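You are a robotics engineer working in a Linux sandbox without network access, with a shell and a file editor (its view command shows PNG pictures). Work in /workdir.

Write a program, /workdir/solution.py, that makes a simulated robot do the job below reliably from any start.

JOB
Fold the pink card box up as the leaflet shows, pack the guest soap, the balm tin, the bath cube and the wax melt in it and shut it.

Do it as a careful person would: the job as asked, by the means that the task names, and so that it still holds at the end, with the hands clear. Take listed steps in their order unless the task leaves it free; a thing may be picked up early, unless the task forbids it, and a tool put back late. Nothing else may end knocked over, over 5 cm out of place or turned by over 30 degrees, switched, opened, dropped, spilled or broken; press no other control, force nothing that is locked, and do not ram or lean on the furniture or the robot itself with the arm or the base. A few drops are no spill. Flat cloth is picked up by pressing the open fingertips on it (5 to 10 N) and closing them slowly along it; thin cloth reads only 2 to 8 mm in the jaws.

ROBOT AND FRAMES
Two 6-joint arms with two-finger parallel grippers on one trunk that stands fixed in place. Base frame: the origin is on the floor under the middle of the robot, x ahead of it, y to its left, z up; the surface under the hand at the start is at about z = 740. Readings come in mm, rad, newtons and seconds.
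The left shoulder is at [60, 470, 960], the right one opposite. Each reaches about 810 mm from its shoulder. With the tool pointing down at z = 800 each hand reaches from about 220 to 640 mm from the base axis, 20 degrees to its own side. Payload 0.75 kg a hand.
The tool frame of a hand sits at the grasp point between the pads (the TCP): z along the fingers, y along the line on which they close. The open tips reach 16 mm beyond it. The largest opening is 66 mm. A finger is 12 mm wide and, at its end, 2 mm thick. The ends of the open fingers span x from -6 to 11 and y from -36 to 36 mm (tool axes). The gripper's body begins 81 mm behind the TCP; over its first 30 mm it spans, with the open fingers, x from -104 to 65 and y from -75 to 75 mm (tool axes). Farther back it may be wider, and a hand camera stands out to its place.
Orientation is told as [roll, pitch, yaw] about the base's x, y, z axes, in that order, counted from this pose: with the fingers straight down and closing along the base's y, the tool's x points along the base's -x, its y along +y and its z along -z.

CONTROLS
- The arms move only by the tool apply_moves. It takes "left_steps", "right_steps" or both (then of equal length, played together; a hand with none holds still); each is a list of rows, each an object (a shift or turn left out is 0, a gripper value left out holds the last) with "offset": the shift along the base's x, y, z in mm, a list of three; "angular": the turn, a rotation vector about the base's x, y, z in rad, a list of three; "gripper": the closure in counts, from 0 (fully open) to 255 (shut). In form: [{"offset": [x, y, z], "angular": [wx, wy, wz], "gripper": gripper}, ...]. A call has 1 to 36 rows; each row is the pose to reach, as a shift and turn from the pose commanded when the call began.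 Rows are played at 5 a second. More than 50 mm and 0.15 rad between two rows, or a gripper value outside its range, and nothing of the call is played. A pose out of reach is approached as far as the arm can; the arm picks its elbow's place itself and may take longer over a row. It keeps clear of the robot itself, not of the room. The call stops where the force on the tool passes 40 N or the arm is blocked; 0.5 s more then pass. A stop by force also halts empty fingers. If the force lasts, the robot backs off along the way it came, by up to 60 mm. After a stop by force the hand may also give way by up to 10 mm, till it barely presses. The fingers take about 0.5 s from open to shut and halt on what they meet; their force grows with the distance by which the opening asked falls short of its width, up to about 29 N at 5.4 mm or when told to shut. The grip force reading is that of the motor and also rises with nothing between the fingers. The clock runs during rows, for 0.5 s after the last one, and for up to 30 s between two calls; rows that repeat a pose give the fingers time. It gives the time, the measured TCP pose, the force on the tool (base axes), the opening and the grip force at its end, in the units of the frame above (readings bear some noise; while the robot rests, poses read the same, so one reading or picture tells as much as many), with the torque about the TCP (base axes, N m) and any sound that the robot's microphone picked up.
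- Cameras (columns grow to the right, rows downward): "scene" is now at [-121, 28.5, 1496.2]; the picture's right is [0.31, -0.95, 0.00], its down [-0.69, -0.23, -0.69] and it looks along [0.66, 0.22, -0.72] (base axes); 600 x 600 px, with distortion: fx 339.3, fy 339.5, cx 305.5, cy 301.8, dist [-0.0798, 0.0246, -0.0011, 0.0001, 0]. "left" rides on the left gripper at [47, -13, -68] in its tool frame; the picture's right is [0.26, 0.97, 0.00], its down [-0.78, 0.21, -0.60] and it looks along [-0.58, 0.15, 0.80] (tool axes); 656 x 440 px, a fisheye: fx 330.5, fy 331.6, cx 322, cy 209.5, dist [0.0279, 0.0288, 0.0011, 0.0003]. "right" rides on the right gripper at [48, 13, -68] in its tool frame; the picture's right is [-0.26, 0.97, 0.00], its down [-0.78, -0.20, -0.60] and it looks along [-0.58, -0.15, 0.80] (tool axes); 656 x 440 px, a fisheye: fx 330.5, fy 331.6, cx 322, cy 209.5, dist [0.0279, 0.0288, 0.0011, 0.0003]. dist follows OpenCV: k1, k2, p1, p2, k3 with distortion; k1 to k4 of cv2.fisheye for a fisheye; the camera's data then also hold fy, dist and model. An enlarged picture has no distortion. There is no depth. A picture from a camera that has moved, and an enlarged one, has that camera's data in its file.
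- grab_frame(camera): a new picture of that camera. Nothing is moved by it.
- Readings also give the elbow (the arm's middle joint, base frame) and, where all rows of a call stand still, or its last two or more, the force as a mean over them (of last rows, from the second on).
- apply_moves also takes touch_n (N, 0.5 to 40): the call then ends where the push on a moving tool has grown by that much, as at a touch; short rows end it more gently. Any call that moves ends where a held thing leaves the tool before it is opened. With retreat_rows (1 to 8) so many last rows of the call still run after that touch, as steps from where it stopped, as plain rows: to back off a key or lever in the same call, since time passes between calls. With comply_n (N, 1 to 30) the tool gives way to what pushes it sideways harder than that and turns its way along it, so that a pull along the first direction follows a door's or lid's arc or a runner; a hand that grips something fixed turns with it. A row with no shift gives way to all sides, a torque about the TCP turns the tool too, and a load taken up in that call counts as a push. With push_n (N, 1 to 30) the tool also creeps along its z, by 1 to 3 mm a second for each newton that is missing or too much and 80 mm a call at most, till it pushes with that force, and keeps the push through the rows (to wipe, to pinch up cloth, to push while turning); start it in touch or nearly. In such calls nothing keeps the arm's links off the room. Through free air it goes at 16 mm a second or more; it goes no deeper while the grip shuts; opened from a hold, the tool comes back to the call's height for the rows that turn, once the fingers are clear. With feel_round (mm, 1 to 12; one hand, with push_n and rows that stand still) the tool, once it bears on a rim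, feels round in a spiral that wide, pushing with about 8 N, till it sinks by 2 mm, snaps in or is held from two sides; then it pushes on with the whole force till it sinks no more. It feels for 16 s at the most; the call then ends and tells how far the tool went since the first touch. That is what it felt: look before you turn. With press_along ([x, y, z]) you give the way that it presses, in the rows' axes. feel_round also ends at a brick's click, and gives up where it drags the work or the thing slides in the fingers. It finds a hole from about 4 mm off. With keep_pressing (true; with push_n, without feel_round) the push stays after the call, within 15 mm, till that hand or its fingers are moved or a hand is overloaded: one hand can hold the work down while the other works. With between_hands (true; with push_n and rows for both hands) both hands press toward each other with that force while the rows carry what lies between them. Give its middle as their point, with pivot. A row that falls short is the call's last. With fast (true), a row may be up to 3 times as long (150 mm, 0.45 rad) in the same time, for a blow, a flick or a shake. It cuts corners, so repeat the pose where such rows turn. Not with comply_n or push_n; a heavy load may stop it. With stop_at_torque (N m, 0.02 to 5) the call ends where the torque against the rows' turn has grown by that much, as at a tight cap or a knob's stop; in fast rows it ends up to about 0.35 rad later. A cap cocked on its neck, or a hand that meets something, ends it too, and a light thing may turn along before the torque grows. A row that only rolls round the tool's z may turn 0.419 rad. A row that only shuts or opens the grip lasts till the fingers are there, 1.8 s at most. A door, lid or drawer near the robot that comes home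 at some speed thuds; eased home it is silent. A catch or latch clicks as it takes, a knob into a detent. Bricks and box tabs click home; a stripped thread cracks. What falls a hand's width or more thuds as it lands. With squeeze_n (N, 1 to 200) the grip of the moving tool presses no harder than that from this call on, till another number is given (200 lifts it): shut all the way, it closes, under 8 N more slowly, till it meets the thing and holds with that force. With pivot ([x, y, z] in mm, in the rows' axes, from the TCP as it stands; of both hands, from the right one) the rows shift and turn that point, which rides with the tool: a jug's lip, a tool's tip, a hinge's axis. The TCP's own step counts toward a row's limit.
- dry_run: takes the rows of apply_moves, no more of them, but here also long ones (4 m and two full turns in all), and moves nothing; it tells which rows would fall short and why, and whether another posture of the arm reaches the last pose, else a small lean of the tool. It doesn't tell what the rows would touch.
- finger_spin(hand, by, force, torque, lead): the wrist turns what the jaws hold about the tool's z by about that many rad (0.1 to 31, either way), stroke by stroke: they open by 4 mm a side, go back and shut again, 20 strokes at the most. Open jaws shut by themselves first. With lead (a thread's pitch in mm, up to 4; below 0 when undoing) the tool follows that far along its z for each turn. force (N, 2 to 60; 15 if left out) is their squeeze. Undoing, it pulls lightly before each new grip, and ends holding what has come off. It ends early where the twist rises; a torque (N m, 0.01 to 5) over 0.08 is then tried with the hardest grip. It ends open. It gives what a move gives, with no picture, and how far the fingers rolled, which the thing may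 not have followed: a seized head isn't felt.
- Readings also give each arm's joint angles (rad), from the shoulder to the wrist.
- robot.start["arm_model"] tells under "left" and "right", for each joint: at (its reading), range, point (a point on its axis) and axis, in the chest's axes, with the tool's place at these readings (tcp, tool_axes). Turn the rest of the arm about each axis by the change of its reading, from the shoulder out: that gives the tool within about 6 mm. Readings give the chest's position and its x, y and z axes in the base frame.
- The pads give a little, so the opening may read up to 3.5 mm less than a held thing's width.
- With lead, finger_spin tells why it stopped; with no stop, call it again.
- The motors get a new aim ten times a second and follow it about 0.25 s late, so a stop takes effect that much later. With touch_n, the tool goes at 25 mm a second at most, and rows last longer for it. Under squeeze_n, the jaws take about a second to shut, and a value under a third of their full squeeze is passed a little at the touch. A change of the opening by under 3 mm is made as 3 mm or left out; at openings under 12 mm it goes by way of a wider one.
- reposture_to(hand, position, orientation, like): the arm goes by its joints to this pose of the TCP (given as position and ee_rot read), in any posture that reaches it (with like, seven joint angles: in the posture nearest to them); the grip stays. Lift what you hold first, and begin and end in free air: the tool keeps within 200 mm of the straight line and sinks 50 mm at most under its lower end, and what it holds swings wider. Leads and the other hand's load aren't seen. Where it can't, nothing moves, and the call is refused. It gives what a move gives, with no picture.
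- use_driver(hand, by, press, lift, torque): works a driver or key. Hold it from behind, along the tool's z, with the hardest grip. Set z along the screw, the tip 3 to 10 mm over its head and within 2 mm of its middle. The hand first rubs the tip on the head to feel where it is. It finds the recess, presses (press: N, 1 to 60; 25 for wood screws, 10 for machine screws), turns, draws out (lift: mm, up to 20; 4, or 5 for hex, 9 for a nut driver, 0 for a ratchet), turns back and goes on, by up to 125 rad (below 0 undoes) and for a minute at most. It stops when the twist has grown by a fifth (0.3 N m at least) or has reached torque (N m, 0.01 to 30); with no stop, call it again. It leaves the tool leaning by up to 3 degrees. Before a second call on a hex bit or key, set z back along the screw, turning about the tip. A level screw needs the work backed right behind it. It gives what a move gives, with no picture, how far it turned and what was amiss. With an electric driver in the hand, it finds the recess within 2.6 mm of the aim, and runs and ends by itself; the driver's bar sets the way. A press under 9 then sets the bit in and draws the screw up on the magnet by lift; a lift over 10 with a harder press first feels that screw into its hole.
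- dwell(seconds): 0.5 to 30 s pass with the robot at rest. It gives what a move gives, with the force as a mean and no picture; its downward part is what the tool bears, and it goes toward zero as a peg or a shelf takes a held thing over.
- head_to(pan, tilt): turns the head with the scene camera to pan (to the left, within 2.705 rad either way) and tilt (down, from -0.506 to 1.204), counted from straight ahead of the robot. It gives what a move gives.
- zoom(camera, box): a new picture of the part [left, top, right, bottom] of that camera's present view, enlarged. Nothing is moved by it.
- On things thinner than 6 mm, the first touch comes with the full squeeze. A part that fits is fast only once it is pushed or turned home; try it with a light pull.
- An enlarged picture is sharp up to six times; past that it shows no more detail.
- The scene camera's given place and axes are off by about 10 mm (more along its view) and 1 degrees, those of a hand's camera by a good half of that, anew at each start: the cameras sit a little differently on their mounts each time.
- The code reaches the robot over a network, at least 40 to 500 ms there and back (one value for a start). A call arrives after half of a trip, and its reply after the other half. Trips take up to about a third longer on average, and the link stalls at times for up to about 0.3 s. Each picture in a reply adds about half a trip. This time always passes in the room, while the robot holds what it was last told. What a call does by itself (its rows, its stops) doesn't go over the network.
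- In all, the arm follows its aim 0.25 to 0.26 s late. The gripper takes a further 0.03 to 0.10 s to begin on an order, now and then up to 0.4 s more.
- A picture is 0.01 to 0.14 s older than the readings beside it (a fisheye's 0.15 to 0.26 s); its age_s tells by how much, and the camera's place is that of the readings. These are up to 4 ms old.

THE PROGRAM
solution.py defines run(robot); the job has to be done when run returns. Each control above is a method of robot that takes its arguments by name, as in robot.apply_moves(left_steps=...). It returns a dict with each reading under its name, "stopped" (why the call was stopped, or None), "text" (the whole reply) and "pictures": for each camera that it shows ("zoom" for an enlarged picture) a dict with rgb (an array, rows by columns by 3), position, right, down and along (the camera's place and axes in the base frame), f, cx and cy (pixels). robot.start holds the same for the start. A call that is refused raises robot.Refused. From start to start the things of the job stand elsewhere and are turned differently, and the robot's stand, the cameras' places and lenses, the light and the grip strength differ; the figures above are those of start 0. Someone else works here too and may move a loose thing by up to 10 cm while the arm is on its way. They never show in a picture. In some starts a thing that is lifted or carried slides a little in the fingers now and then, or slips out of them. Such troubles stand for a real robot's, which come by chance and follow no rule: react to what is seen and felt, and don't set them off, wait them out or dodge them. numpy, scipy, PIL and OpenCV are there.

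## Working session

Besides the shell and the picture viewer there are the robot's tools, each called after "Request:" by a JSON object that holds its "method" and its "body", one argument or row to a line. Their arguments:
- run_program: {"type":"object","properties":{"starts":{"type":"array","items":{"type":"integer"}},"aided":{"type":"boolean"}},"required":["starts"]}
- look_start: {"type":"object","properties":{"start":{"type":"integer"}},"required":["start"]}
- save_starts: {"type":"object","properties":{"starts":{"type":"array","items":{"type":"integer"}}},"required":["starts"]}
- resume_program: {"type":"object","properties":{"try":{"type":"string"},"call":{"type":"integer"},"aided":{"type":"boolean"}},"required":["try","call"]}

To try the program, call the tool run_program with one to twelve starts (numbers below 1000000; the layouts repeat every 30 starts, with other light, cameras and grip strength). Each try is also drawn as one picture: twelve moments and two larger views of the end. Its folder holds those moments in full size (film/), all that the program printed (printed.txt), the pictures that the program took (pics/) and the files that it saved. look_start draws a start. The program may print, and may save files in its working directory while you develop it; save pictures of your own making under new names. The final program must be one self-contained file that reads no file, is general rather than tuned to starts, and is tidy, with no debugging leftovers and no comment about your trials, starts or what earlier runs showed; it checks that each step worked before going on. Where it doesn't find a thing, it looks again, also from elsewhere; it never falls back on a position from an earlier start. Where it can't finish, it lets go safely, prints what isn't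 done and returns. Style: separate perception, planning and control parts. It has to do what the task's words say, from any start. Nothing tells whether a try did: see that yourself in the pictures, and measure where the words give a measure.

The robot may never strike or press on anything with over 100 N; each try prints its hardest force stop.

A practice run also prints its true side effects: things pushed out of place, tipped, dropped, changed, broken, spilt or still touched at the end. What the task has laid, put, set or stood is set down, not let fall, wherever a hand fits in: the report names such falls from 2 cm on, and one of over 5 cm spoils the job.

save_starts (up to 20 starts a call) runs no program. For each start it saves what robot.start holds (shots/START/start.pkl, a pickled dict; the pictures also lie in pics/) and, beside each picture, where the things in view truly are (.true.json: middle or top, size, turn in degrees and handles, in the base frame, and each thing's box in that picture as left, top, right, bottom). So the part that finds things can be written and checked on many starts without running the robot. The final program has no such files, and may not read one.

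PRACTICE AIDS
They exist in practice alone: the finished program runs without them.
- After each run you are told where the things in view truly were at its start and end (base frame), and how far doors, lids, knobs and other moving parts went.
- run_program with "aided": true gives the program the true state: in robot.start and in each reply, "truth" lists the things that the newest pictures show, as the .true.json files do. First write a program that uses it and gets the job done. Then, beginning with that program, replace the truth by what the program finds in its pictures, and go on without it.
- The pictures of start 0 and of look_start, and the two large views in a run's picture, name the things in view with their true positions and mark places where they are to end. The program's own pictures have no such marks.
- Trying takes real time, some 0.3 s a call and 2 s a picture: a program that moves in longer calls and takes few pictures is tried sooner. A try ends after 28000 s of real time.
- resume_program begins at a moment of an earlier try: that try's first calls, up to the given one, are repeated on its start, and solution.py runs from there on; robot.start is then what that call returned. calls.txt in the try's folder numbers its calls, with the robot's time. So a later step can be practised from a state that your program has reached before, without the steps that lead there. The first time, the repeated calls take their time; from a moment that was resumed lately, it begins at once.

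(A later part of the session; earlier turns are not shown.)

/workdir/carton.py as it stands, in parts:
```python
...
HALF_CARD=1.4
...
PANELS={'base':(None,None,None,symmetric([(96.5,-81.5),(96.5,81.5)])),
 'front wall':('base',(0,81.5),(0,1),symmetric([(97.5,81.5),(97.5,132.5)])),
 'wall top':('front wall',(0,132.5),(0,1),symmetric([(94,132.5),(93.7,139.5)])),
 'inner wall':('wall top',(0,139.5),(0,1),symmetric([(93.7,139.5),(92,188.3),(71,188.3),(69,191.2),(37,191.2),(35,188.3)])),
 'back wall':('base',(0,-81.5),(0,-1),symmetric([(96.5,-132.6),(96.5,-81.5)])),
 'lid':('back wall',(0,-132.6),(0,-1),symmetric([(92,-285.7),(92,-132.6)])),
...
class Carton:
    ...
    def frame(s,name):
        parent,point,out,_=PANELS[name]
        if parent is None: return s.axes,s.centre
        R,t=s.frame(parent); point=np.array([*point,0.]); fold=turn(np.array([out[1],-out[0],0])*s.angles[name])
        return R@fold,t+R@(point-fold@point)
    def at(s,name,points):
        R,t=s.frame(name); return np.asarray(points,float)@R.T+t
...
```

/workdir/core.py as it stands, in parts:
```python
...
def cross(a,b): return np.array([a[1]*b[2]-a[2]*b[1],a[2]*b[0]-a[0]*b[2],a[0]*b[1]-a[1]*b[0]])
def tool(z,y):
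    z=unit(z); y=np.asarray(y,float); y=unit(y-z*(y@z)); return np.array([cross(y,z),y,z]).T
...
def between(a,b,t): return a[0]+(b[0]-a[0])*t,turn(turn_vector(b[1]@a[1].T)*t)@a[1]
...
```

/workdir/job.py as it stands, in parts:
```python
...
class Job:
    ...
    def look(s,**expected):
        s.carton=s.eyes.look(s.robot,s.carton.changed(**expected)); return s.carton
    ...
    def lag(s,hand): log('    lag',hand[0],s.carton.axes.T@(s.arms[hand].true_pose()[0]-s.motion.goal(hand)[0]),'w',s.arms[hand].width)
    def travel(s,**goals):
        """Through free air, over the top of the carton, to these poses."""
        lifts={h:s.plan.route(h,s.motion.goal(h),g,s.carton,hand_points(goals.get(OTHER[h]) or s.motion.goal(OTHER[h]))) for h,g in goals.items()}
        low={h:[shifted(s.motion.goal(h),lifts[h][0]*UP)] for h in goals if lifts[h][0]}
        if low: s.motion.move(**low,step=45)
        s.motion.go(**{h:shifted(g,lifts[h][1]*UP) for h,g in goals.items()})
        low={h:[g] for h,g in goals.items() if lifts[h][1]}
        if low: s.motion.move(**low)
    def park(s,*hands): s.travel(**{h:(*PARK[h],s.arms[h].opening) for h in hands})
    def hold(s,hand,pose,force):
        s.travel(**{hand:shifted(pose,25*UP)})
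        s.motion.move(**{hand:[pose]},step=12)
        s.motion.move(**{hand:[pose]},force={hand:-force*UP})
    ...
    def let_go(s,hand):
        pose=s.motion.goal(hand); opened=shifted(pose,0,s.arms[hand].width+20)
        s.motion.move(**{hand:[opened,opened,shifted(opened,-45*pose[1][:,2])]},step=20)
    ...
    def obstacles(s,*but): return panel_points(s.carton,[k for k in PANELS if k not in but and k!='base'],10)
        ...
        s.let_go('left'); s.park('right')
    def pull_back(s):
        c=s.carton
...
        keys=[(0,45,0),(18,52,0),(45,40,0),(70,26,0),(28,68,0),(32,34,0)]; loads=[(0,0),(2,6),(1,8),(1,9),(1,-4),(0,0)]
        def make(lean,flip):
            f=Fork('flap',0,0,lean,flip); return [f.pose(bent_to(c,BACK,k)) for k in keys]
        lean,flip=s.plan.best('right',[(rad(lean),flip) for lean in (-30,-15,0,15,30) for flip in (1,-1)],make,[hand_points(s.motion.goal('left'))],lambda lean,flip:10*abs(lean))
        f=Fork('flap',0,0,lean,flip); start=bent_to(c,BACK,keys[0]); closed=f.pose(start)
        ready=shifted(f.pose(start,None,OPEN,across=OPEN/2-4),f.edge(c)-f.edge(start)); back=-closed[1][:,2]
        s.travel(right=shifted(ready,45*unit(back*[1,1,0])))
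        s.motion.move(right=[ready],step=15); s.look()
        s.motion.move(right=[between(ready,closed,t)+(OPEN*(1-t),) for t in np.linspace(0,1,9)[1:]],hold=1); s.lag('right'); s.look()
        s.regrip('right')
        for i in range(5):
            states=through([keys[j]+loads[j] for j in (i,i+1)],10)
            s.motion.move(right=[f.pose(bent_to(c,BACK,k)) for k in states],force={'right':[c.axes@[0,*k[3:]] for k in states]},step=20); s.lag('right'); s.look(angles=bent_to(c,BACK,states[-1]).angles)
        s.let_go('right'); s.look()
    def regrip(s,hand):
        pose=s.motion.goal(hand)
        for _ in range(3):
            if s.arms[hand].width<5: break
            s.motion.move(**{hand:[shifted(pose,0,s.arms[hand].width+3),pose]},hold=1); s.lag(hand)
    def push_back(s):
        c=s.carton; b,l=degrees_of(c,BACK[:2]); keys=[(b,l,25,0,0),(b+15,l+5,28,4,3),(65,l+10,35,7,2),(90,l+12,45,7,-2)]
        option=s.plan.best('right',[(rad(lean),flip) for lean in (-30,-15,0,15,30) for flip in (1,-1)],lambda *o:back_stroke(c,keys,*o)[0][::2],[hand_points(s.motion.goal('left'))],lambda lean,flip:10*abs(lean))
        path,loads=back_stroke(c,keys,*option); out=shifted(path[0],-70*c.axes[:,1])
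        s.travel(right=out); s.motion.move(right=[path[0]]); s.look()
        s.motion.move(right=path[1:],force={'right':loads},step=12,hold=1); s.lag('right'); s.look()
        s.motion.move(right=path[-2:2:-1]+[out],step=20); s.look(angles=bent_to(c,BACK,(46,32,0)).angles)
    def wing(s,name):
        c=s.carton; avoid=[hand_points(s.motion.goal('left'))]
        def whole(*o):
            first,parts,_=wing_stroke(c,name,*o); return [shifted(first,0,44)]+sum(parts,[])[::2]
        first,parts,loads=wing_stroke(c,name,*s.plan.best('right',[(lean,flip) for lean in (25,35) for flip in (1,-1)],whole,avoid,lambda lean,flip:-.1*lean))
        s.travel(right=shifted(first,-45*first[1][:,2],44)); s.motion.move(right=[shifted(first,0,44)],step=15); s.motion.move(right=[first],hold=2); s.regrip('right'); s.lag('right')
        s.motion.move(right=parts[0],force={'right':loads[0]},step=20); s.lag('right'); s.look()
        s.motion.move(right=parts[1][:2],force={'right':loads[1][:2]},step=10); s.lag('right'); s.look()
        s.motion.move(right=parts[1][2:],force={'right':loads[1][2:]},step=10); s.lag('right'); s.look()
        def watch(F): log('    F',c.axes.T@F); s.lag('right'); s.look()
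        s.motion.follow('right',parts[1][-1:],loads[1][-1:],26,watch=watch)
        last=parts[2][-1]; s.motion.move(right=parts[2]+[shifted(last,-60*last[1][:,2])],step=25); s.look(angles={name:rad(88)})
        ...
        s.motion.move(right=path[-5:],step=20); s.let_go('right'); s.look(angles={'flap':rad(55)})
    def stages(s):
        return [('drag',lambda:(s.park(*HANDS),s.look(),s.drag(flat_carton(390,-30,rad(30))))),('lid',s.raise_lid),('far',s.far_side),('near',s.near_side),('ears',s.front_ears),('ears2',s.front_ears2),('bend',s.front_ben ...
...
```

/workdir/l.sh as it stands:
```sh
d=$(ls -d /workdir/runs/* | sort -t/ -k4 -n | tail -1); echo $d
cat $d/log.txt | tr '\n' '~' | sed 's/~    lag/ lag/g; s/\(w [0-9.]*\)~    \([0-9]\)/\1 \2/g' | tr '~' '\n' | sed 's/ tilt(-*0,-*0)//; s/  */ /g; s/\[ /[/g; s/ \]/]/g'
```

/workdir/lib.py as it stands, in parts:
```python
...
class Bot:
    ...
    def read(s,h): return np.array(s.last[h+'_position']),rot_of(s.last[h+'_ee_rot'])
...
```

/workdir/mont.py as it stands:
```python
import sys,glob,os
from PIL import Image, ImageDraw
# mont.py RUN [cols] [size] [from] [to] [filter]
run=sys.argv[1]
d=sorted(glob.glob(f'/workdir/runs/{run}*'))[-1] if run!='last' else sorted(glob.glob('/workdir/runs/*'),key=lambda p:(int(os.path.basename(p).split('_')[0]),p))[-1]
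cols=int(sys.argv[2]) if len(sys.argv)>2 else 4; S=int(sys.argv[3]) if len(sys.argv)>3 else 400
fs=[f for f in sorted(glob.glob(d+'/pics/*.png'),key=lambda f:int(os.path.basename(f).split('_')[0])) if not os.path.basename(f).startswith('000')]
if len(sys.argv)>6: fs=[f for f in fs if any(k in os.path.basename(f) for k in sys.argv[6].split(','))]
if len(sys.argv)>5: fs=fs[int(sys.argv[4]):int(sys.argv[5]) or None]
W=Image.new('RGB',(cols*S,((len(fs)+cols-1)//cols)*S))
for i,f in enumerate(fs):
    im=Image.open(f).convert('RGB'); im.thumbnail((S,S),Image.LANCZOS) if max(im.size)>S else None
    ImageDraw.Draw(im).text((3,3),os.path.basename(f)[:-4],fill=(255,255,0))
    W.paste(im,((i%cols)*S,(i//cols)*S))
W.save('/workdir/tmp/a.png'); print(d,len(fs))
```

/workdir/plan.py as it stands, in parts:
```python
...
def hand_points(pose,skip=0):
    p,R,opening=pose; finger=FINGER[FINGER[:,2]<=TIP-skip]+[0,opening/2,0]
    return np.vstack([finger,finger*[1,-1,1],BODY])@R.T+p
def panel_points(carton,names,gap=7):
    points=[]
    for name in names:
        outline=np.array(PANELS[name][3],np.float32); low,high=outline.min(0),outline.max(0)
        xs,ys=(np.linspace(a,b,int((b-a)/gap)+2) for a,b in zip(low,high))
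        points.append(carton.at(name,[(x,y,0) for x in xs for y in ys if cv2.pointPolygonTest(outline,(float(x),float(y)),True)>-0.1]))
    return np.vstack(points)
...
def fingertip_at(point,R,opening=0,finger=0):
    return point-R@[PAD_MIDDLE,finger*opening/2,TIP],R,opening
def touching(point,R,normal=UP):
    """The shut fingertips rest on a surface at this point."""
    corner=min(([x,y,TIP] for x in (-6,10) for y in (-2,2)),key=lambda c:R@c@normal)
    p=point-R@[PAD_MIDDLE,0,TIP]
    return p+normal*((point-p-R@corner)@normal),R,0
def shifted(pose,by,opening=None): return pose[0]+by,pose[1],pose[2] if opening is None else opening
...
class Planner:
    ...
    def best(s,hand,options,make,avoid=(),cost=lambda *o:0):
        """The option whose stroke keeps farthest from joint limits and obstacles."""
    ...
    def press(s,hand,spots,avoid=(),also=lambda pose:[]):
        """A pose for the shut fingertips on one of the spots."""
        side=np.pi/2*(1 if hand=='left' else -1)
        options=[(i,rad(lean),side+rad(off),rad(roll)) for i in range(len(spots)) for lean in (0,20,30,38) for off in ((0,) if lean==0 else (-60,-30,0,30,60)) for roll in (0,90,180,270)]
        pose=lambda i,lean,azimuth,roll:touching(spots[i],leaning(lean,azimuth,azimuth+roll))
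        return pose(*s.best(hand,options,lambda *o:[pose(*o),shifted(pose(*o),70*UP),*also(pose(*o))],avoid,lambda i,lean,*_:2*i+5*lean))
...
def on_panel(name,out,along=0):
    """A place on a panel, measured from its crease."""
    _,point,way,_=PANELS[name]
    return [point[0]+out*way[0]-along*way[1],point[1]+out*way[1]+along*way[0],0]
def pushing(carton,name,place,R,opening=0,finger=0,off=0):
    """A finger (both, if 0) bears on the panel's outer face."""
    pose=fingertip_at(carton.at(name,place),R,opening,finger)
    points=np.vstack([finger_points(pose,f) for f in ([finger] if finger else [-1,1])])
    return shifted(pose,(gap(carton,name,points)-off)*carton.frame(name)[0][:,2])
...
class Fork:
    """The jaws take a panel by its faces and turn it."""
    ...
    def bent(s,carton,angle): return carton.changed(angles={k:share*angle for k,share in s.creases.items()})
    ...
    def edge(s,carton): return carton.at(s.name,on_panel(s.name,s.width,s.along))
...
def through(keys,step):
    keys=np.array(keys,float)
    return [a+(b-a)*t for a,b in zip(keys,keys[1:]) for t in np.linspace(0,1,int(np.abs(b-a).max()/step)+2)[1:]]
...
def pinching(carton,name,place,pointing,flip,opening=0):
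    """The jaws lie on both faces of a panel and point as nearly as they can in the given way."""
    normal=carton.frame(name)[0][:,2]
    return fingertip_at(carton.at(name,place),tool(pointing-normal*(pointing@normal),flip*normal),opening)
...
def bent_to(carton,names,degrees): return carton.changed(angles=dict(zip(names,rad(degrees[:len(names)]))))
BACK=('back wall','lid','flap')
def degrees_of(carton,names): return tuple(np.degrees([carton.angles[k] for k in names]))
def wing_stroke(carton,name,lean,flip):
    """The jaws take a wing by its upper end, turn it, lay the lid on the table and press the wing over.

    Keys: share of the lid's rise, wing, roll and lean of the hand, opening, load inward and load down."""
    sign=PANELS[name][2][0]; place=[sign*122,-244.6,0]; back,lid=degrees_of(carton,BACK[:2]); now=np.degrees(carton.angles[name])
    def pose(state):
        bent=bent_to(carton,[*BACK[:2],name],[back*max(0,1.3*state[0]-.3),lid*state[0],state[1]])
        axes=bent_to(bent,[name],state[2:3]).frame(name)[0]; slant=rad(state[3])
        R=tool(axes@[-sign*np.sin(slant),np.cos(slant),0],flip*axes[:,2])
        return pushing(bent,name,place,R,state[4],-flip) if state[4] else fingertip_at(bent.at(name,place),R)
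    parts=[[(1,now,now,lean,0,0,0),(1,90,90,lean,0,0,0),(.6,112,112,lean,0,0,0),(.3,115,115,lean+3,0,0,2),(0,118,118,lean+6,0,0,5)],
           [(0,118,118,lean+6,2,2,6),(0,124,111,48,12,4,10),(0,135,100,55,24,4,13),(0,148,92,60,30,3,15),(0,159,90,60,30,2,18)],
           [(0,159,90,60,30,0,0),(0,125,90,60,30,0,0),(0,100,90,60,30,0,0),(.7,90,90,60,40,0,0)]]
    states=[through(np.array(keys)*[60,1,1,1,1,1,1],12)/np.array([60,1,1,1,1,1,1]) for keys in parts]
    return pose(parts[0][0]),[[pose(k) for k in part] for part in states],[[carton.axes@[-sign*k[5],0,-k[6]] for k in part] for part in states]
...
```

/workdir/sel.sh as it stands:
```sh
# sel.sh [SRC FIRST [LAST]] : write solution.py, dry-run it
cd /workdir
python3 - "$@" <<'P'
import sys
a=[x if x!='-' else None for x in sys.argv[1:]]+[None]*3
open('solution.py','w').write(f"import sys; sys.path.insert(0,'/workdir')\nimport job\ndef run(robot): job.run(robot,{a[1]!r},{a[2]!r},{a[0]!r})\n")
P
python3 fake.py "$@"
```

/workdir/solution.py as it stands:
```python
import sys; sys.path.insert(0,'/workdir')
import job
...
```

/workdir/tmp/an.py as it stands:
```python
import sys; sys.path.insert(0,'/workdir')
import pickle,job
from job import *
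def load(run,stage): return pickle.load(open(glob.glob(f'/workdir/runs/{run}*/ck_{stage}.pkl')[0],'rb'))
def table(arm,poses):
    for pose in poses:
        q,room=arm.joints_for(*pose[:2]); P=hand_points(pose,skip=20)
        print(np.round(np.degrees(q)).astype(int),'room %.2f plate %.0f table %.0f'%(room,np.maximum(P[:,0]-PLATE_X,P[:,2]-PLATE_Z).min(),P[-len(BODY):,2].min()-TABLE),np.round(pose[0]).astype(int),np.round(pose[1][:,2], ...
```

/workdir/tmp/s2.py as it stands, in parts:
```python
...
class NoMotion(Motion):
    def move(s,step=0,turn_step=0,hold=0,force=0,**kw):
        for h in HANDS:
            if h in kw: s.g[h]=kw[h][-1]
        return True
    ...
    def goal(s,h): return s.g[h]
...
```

```bash
cd /workdir; python3 - <<'P'
s=open('plan.py').read()
a=s.index("    parts=[[(1,now,now,lean"); b=s.index("    states=[through(np.array(keys)")
s=s[:a]+'''    parts=[[(1,now,now,lean,0,0,0),(1,95,95,lean,0,0,0),(0,105,105,100,0,0,4),(0,120,120,103,0,1,6)],
           [(0,120,120,103,2,2,6),(0,125,112,103,12,4,10),(0,135,102,100,24,4,13),(0,148,95,97,30,3,15),(0,159,92,95,30,2,18)],
           [(0,159,92,95,30,0,0),(0,125,90,95,30,0,0),(0,100,90,95,30,0,0),(.7,90,90,60,40,0,0)]]
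'''+s[b:]
open('plan.py','w').write(s)
P
python3 - <<'P'
import sys; sys.path.insert(0,'/workdir/tmp')
from an import *
j=load('054','wing1'); c=j.carton
for name,flip in (('near wing',-1),('far wing',1)):
    print(name,flip)
    first,parts,_=wing_stroke(c,name,35,flip); table(j.arms['right'],[first]+sum(parts,[])[1::3])
P
sh sel.sh 054 wing1 end
```

```text
near wing -1
[ 87   9 137 -77  45   5] room 0.63 plate 18 table 121 [ 215 -143  866] [ 0.7  0.2 -0.7]
[ 82   9 126 -51  46  -5] room 0.66 plate 30 table 150 [ 223 -132  876] [ 0.6  0.1 -0.8]
[ 70  11 112 -20  53 -11] room 0.78 plate 54 table 196 [ 244 -124  887] [ 0.3 -0.  -1. ]
[ 57  14 105   5  60 -10] room 0.89 plate 72 table 208 [ 268 -128  890] [-0.  0. -1.]
[ 51  14 119  13  50 -22] room 0.72 plate 49 table 154 [ 253 -182  837] [-0.1  0.1 -1. ]
[ 48  25 115  14  55 -30] room 0.78 plate 34 table 95 [ 250 -200  785] [-0.3 -0.1 -1. ]
[ 44  31 108  17  62 -37] room 0.68 plate 49 table 75 [ 264 -205  779] [-0.4 -0.1 -0.9]
[ 47  26 115   8  49 -26] room 0.71 plate 35 table 96 [ 274 -210  775] [-0.2 -0.1 -1. ]
[ 50  23 120   1  41 -18] room 0.57 plate 25 table 97 [ 276 -211  774] [-0.1 -0.1 -1. ]
[ 53  21 121  -1  42 -15] room 0.59 plate 18 table 108 [ 264 -207  785] [-0.  -0.1 -1. ]
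[ 53  17 125   1  38 -15] room 0.52 plate 29 table 116 [ 256 -202  796] [-0. -0. -1.]
[ 55  15 109   0  59 -12] room 0.88 plate 53 table 185 [ 270 -166  862] [-0.  -0.1 -1. ]
far wing 1
[11 38 84 48 80  3] room 0.55 plate 248 table 121 [ 464 -238  866] [-0.4  0.7 -0.7]
[17 38 76 36 82 -5] room 0.56 plate 251 table 150 [ 465 -224  876] [-0.4  0.5 -0.8]
[ 27  33  76  18  78 -21] room 0.64 plate 233 table 196 [ 455 -204  887] [-0.2  0.2 -1. ]
[ 37  25  89   0  64 -35] room 0.79 plate 173 table 208 [ 434 -191  890] [ 0.1  0.  -1. ]
[ 36  21 108  -9  46 -30] room 0.66 plate 140 table 154 [ 410 -242  837] [ 0.2 -0.1 -1. ]
[ 40  29 108 -23  47 -10] room 0.67 plate 129 table 95 [ 400 -257  785] [ 0.2 -0.3 -1. ]
[ 46  30 110 -33  48   4] room 0.70 plate 108 table 75 [ 386 -251  779] [ 0.3 -0.3 -0.9]
[ 40  28 110 -15  45 -16] room 0.64 plate 112 table 96 [ 375 -248  775] [ 0.1 -0.2 -1. ]
[ 37  28 110  -4  45 -28] room 0.63 plate 119 table 97 [ 373 -248  774] [-0.  -0.1 -1. ]
[ 34  28 108  -2  48 -32] room 0.69 plate 133 table 108 [ 385 -253  785] [-0.  -0.1 -1. ]
[ 32  25 109   1  45 -36] room 0.64 plate 139 table 116 [ 393 -255  796] [-0. -0. -1.]
[ 37  25  94  -2  64 -31] room 0.79 plate 155 table 185 [ 407 -218  862] [-0.  -0.1 -1. ]
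== wing1 at call 237
  plan right [25, -1] margin 15
== wing2 at call 258
  plan right [35, 1] margin 30
== flap at call 280
  plan right [20.0, 0.0, 1.0] margin 30
== end at call 293
fake done
```

Request:
{"method": "resume_program", "body": {
  "try": "054_start0",
  "call": 237,
  "aided": true
}}

```text
start 0: the program crashed; ended at 468 s after 18 calls; force stops 0; side effects: treat box is still touched; picture: runs/055_start0/film.png
truly, at the start (base frame, mm): pink card box middle [493.0, -20.0, 741.0], turned -171.0 degrees; guest soap middle [393.0, 302.0, 757.0], turned -89.0 degrees; pink card box inside top [493.0, -22.0, 743.0], turned -171.0 degrees; balm tin middle [460.0, 276.0, 755.0], turned -93.0 degrees; bath cube middle [528.0, 303.0, 758.0], turned -100.0 degrees; wax melt middle [594.0, 279.0, 755.0], turned -87.0 degrees; pink card box right side middle [372.0, -40.0, 741.0], turned to 0.0 degrees (shut 90.0, open 0.0); pink card box right front ear middle [355.0, 67.0, 741.0], turned to -0.0 degrees (shut 90.0, open 0.0); pink card box right back ear middle [390.0, -145.0, 741.0], turned to 0.0 degrees (shut 90.0, open 0.0); pink card box front wall middle [476.0, 86.0, 741.0], turned to -0.0 degrees (shut 90.0, open 0.0); pink card box back wall middle [510.0, -126.0, 741.0], turned to -0.0 degrees (shut 90.0, open 0.0); pink card box wall top middle [471.0, 114.0, 741.0], turned to -0.0 degrees (shut 90.0, open 0.0); treat tray middle [492.0, 281.0, 745.0], turned -93.0 degrees; pink card box inner wall middle [467.0, 142.0, 741.0], turned to -0.0 degrees (shut 90.0, open 0.0); pink card box right lid wing middle [417.0, -248.0, 741.0], turned to 0.0 degrees (shut 90.0, open 0.0); pink card box lid middle [527.0,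 -227.0, 741.0], turned to 0.0 degrees (shut 90.0, open 0.0)
truly, at the end (base frame, mm): pink card box middle [411.0, -4.0, 741.0], turned 160.0 degrees; guest soap middle [393.0, 302.0, 757.0], turned -89.0 degrees; pink card box inside top [410.0, -6.0, 743.0], turned 160.0 degrees; balm tin middle [460.0, 276.0, 755.0], turned -93.0 degrees; bath cube middle [528.0, 303.0, 758.0], turned -100.0 degrees; wax melt middle [594.0, 279.0, 755.0], turned -87.0 degrees; pink card box back wall middle [373.0, -105.0, 744.0], turned to 6.9 degrees (shut 90.0, open 0.0); pink card box right back ear middle [318.0, -57.0, 767.0], turned to 82.9 degrees (shut 90.0, open 0.0); pink card box left back ear middle [446.0, -105.0, 767.0], turned to 82.3 degrees (shut 90.0, open 0.0); pink card box right side middle [320.0, 29.0, 767.0], turned to 89.5 degrees (shut 90.0, open 0.0); pink card box left side middle [501.0, -38.0, 767.0], turned to 89.2 degrees (shut 90.0, open 0.0); pink card box inner wall middle [437.0, 66.0, 768.0], turned to 98.3 degrees (shut 90.0, open 0.0); pink card box front wall middle [439.0, 72.0, 767.0], turned to 89.5 degrees (shut 90.0, open 0.0); pink card box wall top middle [438.0, 69.0, 793.0], turned to 80.8 degrees (shut 90.0, open 0.0); pink card box right front ear middle [375.0, 93.0, 767.0], turned to 89.6 degrees (shut 90.0, open 0.0); pink card box right lid wing middle [254.0, -164.0, 787.0], turned to 93.1 degrees (shut 90.0, open 0.0)
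truly, parts that move: pink card box right side turns from 90 (shut) to 0 (open) degrees: 0 at the start, 0 to 91.5 on the way, 89.5 at the end; pink card box right front ear turns from 90 (shut) to 0 (open) degrees: -0 at the start, -0 to 90 on the way, 89.6 at the end; pink card box right back ear turns from 90 (shut) to 0 (open) degrees: 0 at the start, -39.2 to 155.6 on the way, 82.9 at the end; pink card box front wall turns from 90 (shut) to 0 (open) degrees: -0 at the start, -0 to 90.5 on the way, 89.5 at the end; pink card box back wall turns from 90 (shut) to 0 (open) degrees: -0 at the start, -2.1 to 76.9 on the way, 6.9 at the end; pink card box wall top turns from 90 (shut) to 0 (open) degrees: -0 at the start, -0 to 96.9 on the way, 80.8 at the end; pink card box inner wall turns from 90 (shut) to 0 (open) degrees: -0 at the start, -0 to 109.8 on the way, 98.3 at the end; pink card box right lid wing turns from 90 (shut) to 0 (open) degrees: 0 at the start, -0.1 to 164.3 on the way, 93.1 at the end
Traceback (most recent call last):
  File "solution.py", line 3, in run
    def run(robot): job.run(robot,'wing1','end','054')
                    ~~~~~~~^^^^^^^^^^^^^^^^^^^^^^^^^^^
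  File "/workdir/job.py", line 234, in run
    f()
    ~^^
  File "/workdir/job.py", line 219, in <lambda>
    return [('drag',lambda:(s.park(*HANDS),s.look(),s.drag(flat_carton(390,-30,rad(30))))),('lid',s.raise_lid),('far',s.far_side),('near',s.near_side),('ears',s.front_ears),('ears2',s.front_ears2),('bend',s.front_bend),('roll',s.front_roll),('lock',s.lock),('station',s.station),('backears',s.back_ears),('pull',s.pull_back),('wing1',lambda:s.wing('near wing')),('wing2',lambda:s.wing('far wing')),('flap',s.flap)]
                                                                                                                                                                                                                                                                                                                                                                                          ~~~~~~^^^^^^^^^^^^
  File "/workdir/job.py", line 201, in wing
    first,parts,loads=wing_stroke(c,name,*s.plan.best('right',[(lean,flip) for lean in (25,35) for flip in (1,-1)],whole,avoid,lambda lean,flip:-.1*lean))
                                          ~~~~~~~~~~~^^^^^^^^^^^^^^^^^^^^^^^^^^^^^^^^^^^^^^^^^^^^^^^^^^^^^^^^^^^^^^^^^^^^^^^^^^^^^^^^^^^^^^^^^^^^^^^^^^^^
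  File "/workdir/plan.py", line 62, in best
    if top+cost(*chosen)<-3: raise Unreachable(hand)
                             ^^^^^^^^^^^^^^^^^^^^^^^
core.Unreachable: right
```

```bash
cd /workdir; sh l.sh; python3 mont.py last 3 450 -6 0
```

```text
/workdir/runs/055_start0
== wing1 at call 237
 plan right [25, -1] margin 15 lag r [0.6 1. 0.8] w 2.0 lag r [-4. -4.9 -3.3] w 2.0 243 (410,-4,0) th-20.5 bw=0 lid=2 fbe=82 nbe=83 nw=121 lag r [-6.2 -3.3 -4.8] w 18.4 245 (410,-4,0) th-20.4 tilt(0,0) lid=-0 nw=123 lag r [-5.4 -3.6 -6.4] w 30.8 247 (410,-4,0) th-20.4 tilt(0,0) nw=164
 F [2. -0. -18.] lag r [-5.3 -3.9 -6.2] w 30.8 249 (410,-4,0) th-20.4 
 F [4.9 -1.7 -9.3] lag r [-3.6 -4.9 -4.8] w 30.8 251 (410,-4,0) th-20.4 nw=162
 F [6.6 -1.4 -3.7] lag r [-2.7 -4.6 -3.3] w 30.8 253 (411,-4,0) th-20.4 nw=160
 255 (411,-4,0) th-20.4 bw=7 nw=88
== wing2 at call 255
 plan right [35, -1] margin -100
/workdir/runs/055_start0 6
```

View /workdir/tmp/a.png

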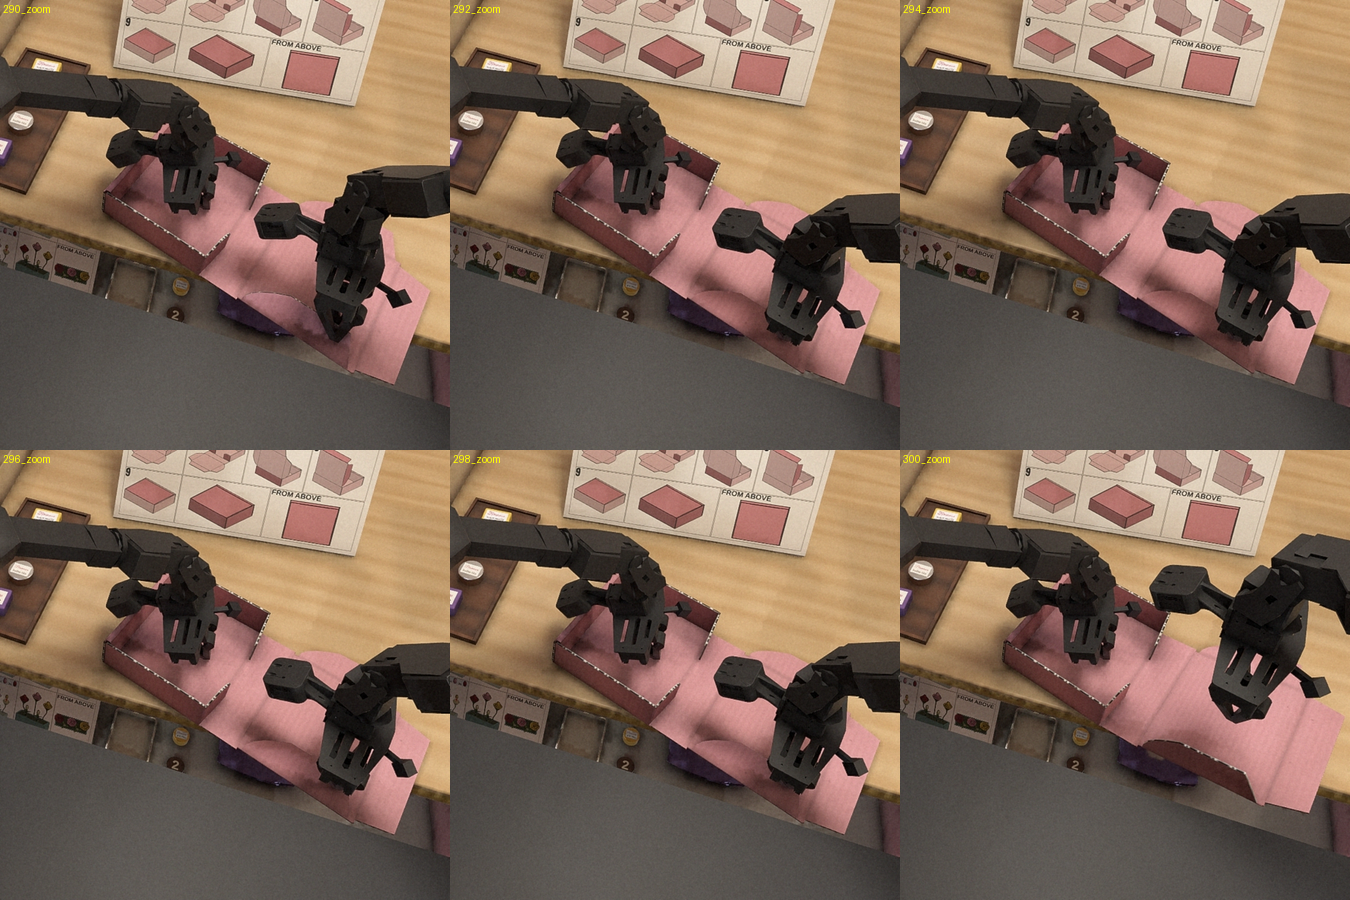

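```bash
cd /workdir; python3 - <<'P'
s=open('plan.py').read()
a=s.index("def wing_stroke(")
s=s[:a]+'''def wing_stroke(carton,name,lean,flip,whole):
    """The jaws take a wing by its upper end, turn it, lay the lid on the table and press the wing over.

    Keys: share of the lid's rise (%), wing, roll and lean of the hand, opening, load inward and load down."""
    sign=PANELS[name][2][0]; place=[sign*122,-244.6,0]; back,lid,now=degrees_of(carton,[*BACK[:2],name])
    def pose(state):
        share=state[0]/100; bent=bent_to(carton,[*BACK[:2],name],[back*max(0,1.3*share-.3),lid*share,state[1]])
        axes=bent_to(bent,[name],state[2:3]).frame(name)[0]; slant=rad(state[3])
        R=tool(axes@[-sign*np.sin(slant),np.cos(slant),0],flip*axes[:,2])
        return pushing(bent,name,place,R,state[4],-flip) if state[4] else fingertip_at(bent.at(name,place),R)
    keys=[(100,now,now,lean,0,0,0),(100,95,95,lean,0,0,0)]
    if whole: keys+=[(0,105,105,100,0,0,4),(0,120,120,103,0,1,6),(0,125,112,103,12,4,10),(0,135,102,100,24,4,13),(0,148,95,97,30,3,15),(0,160,92,95,30,3,18),(0,160,92,95,30,3,18),(0,125,90,95,30,0,0),(0,92,90,95,34,0,0)]
    else: keys+=[(100,115,115,lean,0,0,0),(100,62,62,lean,0,0,0)]
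    states=through(keys,14)
    return [pose(keys[0])]+[pose(k) for k in states],[carton.axes@[-sign*k[5],0,-k[6]] for k in states]
def lid_stroke(carton,slack,lean,flip):
    """The jaws take the flap, crease the back wall by a pull and the lid by a push, and fold the flap.

    Keys: back wall, lid, flap, load ahead and load up."""
    back,lid,flap=degrees_of(carton,BACK); fork=Fork('flap',0,0,lean,flip)
    keys=[(back,max(lid,45-back-flap),flap,0,0),(18,52,slack,2,6),(45,40,slack,1,8),(72,24,slack,1,9),(30,68,slack,1,-4),(22,16,105,0,0),(36,30,58,0,0)]
    start=bent_to(carton,BACK,keys[0]); states=through(keys,12)
    ready=shifted(fork.pose(start,None,OPEN,across=OPEN/2-5),fork.edge(carton)-fork.edge(start))
    return [ready]+[fork.pose(bent_to(carton,BACK,k)) for k in [keys[0]]+states],[carton.axes@[0,*k[3:]] for k in states]
def shutting(carton,state,lean,flip,off=0):
    """The fingertips push low on the lid. State: back wall, lid and slope of the hand."""
    slope=rad(state[2]); z=carton.axes@[np.sin(lean)*np.cos(slope),np.cos(lean)*np.cos(slope),-np.sin(slope)]
    R=tool(z,flip*carton.axes@[0,np.sin(slope),np.cos(slope)])
    return pushing(bent_to(carton,BACK[:2],state),'lid',on_panel('lid',48),R,off=off)
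def tucking(carton,state,lean,flip,off=0):
    """The fingertips push the flap in. State: back wall, lid, flap."""
    R=tool(carton.axes@[np.tan(lean),-1,-0.9],flip*UP)
    return pushing(bent_to(carton,BACK,state),'flap',on_panel('flap',29),R,off=off)
TREATS={'guest soap':((60,40,22),(-38,-30)),'wax melt':((50,36,18),(34,-30)),'bath cube':((38,38,24),(42,24)),'balm tin':((42,42,19),(-42,28))}
def gripping(foot,yaw,height,lean,flip,opening):
    """Across a treat that stands on this point with its length along the yaw."""
    along=np.array([np.cos(yaw),np.sin(yaw),0]); R=tool(-np.tan(lean)*along-UP,flip*cross(along,UP))
    return fingertip_at(foot+0.4*height*UP,R,opening)
'''
open('plan.py','w').write(s)
s=open('job.py').read()
a=s.index("    def pull_back(s):"); b=s.index("    def stages(s):")
s=s[:a]+'''    def pull_back(s):
        c=s.carton
        s.hold('left',s.plan.press('left',[c.at('base',[0,y,HALF_CARD]) for y in (-45,-35)],avoid=[s.obstacles(),panel_points(bent_to(c,BACK,(75,17,0)),['lid'],12)]),20)
        s.raise_back()
    def raise_back(s):
        c=s.carton; options=[(slack,rad(lean),flip) for slack in (0,15,30) for lean in (-30,-15,0,15,30) for flip in (1,-1)]
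        path,loads=lid_stroke(c,*s.plan.best('right',options,lambda *o:lid_stroke(c,*o)[0][::2],[hand_points(s.motion.goal('left'))],lambda slack,lean,flip:10*abs(lean)+.2*abs(slack-degrees_of(c,BACK)[2])))
        ready,closed=path[:2]; slope=-c.frame('flap')[0][:,1]
        s.travel(right=shifted(ready,45*slope)); s.motion.move(right=[ready],step=15)
        s.motion.move(right=[between(ready,closed,t)+(OPEN*(1-t),) for t in np.linspace(0,1,7)[1:]],hold=1); s.lag('right'); s.regrip('right')
        n=len(loads)-12
        s.motion.move(right=path[2:2+n],force={'right':loads[:n]},step=25); s.lag('right'); s.look()
        s.motion.move(right=path[2+n:-4],force={'right':loads[n:-4]},step=25); s.lag('right'); s.look()
        s.motion.move(right=path[-4:],step=25); s.let_go('right'); s.look(angles=bent_to(c,BACK,(30,27,56)).angles)
    def regrip(s,hand):
        pose=s.motion.goal(hand)
        for _ in range(3):
            if s.arms[hand].width<5: break
            s.motion.move(**{hand:[shifted(pose,0,s.arms[hand].width+3),pose]},hold=1); s.lag(hand)
    def wing(s,name,whole):
        c=s.carton; avoid=[hand_points(s.motion.goal('left'))]; leans=(25,35) if sum(degrees_of(c,BACK[:2]))>30 else (60,80,100)
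        make=lambda *o:(lambda path:[shifted(path[0],0,44)]+path[1::2])(wing_stroke(c,name,*o,whole)[0])
        path,loads=wing_stroke(c,name,*s.plan.best('right',[(lean,flip) for lean in leans for flip in (1,-1)],make,avoid,lambda lean,flip:-.1*lean),whole); first=path[0]
        s.travel(right=shifted(first,-45*first[1][:,2],44)); s.motion.move(right=[shifted(first,0,44)],step=15); s.motion.move(right=[first],hold=2); s.regrip('right'); s.lag('right')
        s.motion.move(right=path[1:-6],force={'right':loads[:-6]},step=15); s.lag('right'); s.look()
        s.motion.move(right=path[-6:],force={'right':loads[-6:]},step=20); s.let_go('right')
        s.look(angles={name:rad(90),'back wall':rad(7),'lid':0} if whole else {name:rad(60)})
    def pack(s):
        s.park(*HANDS); c=s.look()
        truth=s.robot.grab_frame(camera='scene').get('truth') or pickle.load(open('/workdir/tmp/treats0.pkl','rb'))
        for name,(size,place) in TREATS.items():
            t=[t for t in truth if t['name']==name][0]; foot=np.array([*t['centre'][:2],746.]); goal=c.at('base',[*place,HALF_CARD]); opening=min(OPEN,size[1]+24)
            yaw=rad(t['yaw']); want=c.yaw()+np.pi/2; period=np.pi if size[0]>size[1] else np.pi/2
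            yaw=want+(yaw-want+period/2)%period-period/2
            make=lambda lean,flip:[gripping(foot,yaw,size[2],lean,flip,opening),gripping(goal,want,size[2],lean,flip,size[1]+10)]
            pick,put=make(*s.plan.best('left',[(rad(lean),flip) for lean in (0,10,20,28) for flip in (1,-1)],lambda *o:[p for pose in make(*o) for p in (pose,shifted(pose,70*UP))],cost=lambda lean,flip:25*lean))
            s.travel(left=shifted(pick,40*UP)); s.motion.move(left=[pick],step=14)
            s.motion.move(left=[shifted(pick,0,0)],hold=4,squeeze_n=14); s.lag('left')
            s.motion.move(left=[shifted(pick,70*UP,0),shifted(put,72*UP,0)],step=35); s.lag('left')
            s.motion.move(left=[shifted(put,12*UP,0)],step=25); s.motion.move(left=[shifted(put,-UP,0)],step=5); s.lag('left')
            s.motion.move(left=[put,put,put,shifted(put,70*UP)],squeeze_n=200)
        s.look()
    def shut(s):
        c=s.carton; b,l,f=degrees_of(c,BACK)
        make=lambda lean,flip:pinching(c,'front wall',[0,81.5+12,3.5],c.axes@[np.tan(lean),0,-1],flip)
        grip=make(*s.plan.best('left',[(rad(lean),flip) for lean in (0,-15,15) for flip in (1,-1)],lambda *o:[make(*o)],cost=lambda lean,flip:10*abs(lean)))
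        keys=[(b,l,18,0,0),(b+20,l+6,22,3,1),(75,38,32,5,-1),(89,45,45,6,-6),(89,66,62,5,-9),(87,70,64,9,-9),(86,81,66,9,-9)]
        option=s.plan.best('right',[(rad(lean),flip) for lean in (-40,-25,-10,10,25,40) for flip in (1,-1)],lambda *o:[shutting(c,keys[0],*o,40)]+[shutting(c,k,*o) for k in through(keys,10)],[hand_points(grip)],lambda lean,flip:10*abs(lean))
        def push(first,last):
            states=through(keys[first:last+1],6); return [shutting(c,k,*option) for k in states],[c.axes@[0,*k[3:]] for k in states]
        s.travel(left=shifted(grip,50*UP,40),right=shutting(c,keys[0],*option,40))
        s.motion.move(left=[shifted(grip,0,40),grip],right=[shutting(c,keys[0],*option,6)],step=15,hold=2); s.motion.move(left=[grip],force={'left':-8*UP}); s.lag('left')
        path,loads=push(0,2); s.motion.move(right=path,force={'right':loads},step=12); s.lag('right'); s.look()
        path,loads=push(2,3); s.motion.move(right=path,force={'right':loads},step=8,hold=1); s.lag('right'); s.look()
        away=shifted(grip,50*UP,40); s.motion.move(left=[shifted(grip,0,40)]*2+[away,shifted(away,90*c.axes[:,1]+15*UP)],step=25); s.look()
        path,loads=push(3,4); s.motion.move(right=path,force={'right':loads},step=6,hold=1); s.lag('right'); now=degrees_of(s.look(angles=bent_to(c,BACK,(89,66,f)).angles),BACK)
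        states=[now,(87,69,80),(86,71,100),(86,76,100),(86,81,99)]
        tuck=s.plan.best('left',[(rad(lean),flip) for lean in (-20,0,20) for flip in (1,-1)],lambda *o:[tucking(c,k,*o) for k in states],[hand_points(s.motion.goal('right'))],lambda lean,flip:10*abs(lean))
        s.travel(left=tucking(c,now,*tuck,off=25)); s.motion.move(left=[tucking(c,now,*tuck)],step=10); s.look()
        for state,key,load in zip(states[1:],[keys[4],keys[5],(86,76,65,9,-9),keys[6]],(7,13,13,13)):
            s.motion.move(left=[tucking(c,state,*tuck)],right=[shutting(c,key,*option)],force={'left':-load*c.axes[:,1],'right':c.axes@[0,*key[3:]]},step=5,hold=1); s.lag('left'); s.lag('right'); s.look()
        pose=s.motion.goal('left'); s.motion.move(left=[shifted(pose,20*c.axes[:,1]+8*UP),shifted(pose,25*c.axes[:,1]+55*UP)],step=15); s.look()
        done=bent_to(c,BACK,(88,92,88)); top=touching(done.at('lid',[0,-132.6-132,-HALF_CARD]),pose[1])
        s.motion.move(left=[shifted(top,45*UP)]); s.motion.move(left=[top],force={'left':-14*UP},right=[shutting(c,(90,90,66),*option)],step=7,hold=2); s.lag('left'); s.look()
        s.motion.move(right=[shifted(s.motion.goal('right'),50*UP)],step=15); s.look()
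        s.motion.move(left=[shifted(top,60*UP)],step=15); s.look()
        s.park(*HANDS); s.look()
'''+s[b:]
s=s.replace("('wing1',lambda:s.wing('near wing')),('wing2',lambda:s.wing('far wing')),('flap',s.flap)]","('wing1',lambda:s.wing('far wing',False)),('wing2',lambda:s.wing('near wing',True)),('wing3',lambda:s.wing('far wing',True)),('pull2',s.raise_back),('pack',s.pack),('shut',s.shut)]")
s=s.replace("('wing1',lambda:s.wing('far wing',False))","('wing1',lambda:(s.raise_back(),s.wing('far wing',False)))")
open('job.py','w').write(s)
import pickle,json
t=json.load(open('/workdir/shots/0/pics/000_scene.true.json'))
t=t if isinstance(t,list) else t.get('things',t)
pickle.dump(t,open('tmp/treats0.pkl','wb')); print([x for x in t if 'soap' in x['name']])
P
sh sel.sh 054 wing1 end 2>&1 | tail -40
```

```text
[{'name': 'guest soap', 'centre': [393.0, 302.0, 757.0], 'size': [60.0, 40.0, 22.0], 'yaw': -89.0, 'tilt': 0, 'foot_top_z': [746.0, 768.0], 'box': [258, 321, 284, 341]}]
== wing1 at call 237
  plan right [0.0, 0.0, 1.0] margin 30
  !! room right 0.08 [ 51.5  42.7  47.9 -10.  120.9  69.6]
  plan right [35, 1] margin 30
== wing2 at call 262
  plan right [25, -1] margin 21
== wing3 at call 276
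  plan right [100, 1] margin 30
== pull2 at call 288
  plan right [0.0, 0.0, 1.0] margin 25
  !! room right 0.08 [ 51.5  42.7  47.9 -10.  120.9  69.6]
== pack at call 302
  plan left [0.17, 1.0] margin 30
  plan left [0.49, -1.0] margin 10
  !! room left 0.09 [45.1 64.8 41.2 29.5 65.1 99.8]
  !! room left 0.08 [45.1 65.2 41.2 29.6 64.7 99.7]
  !! room left 0.07 [45.1 65.7 41.1 29.7 64.4 99.4]
  !! room left 0.06 [45.1 66.2 40.9 29.8 64.1 99.2]
  !! room left 0.07 [45.1 66.  41.  29.7 64.1 99.3]
  !! room left 0.07 [45.1 66.  41.  29.7 64.1 99.3]
  !! room left 0.07 [45.1 66.  41.  29.7 64.1 99.3]
  plan left [0.49, -1.0] margin 22
  plan left [0.0, 1.0] margin 30
== shut at call 340
  plan left [0.0, 1.0] margin 30
  plan right [0.17, 1.0] margin -12
fake done
Traceback (most recent call last):
  File "/workdir/fake.py", line 31, in <module>
    try: job.run(f,a[1],a[2],a[0])
         ~~~~~~~^^^^^^^^^^^^^^^^^^
  File "/workdir/job.py", line 251, in run
    f()
    ~^^
  File "/workdir/job.py", line 215, in shut
    option=s.plan.best('right',[(rad(lean),flip) for lean in (-40,-25,-10,10,25,40) for flip in (1,-1)],lambda *o:[shutting(c,keys[0],*o,40)]+[shutting(c,k,*o) for k in through(keys,10)],[hand_points(grip)],lambda lean,flip:10*abs(lean))
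  File "/workdir/plan.py", line 62, in best
    if top+cost(*chosen)<-3: raise Unreachable(hand)
                             ^^^^^^^^^^^^^^^^^^^^^^^
core.Unreachable: right
```

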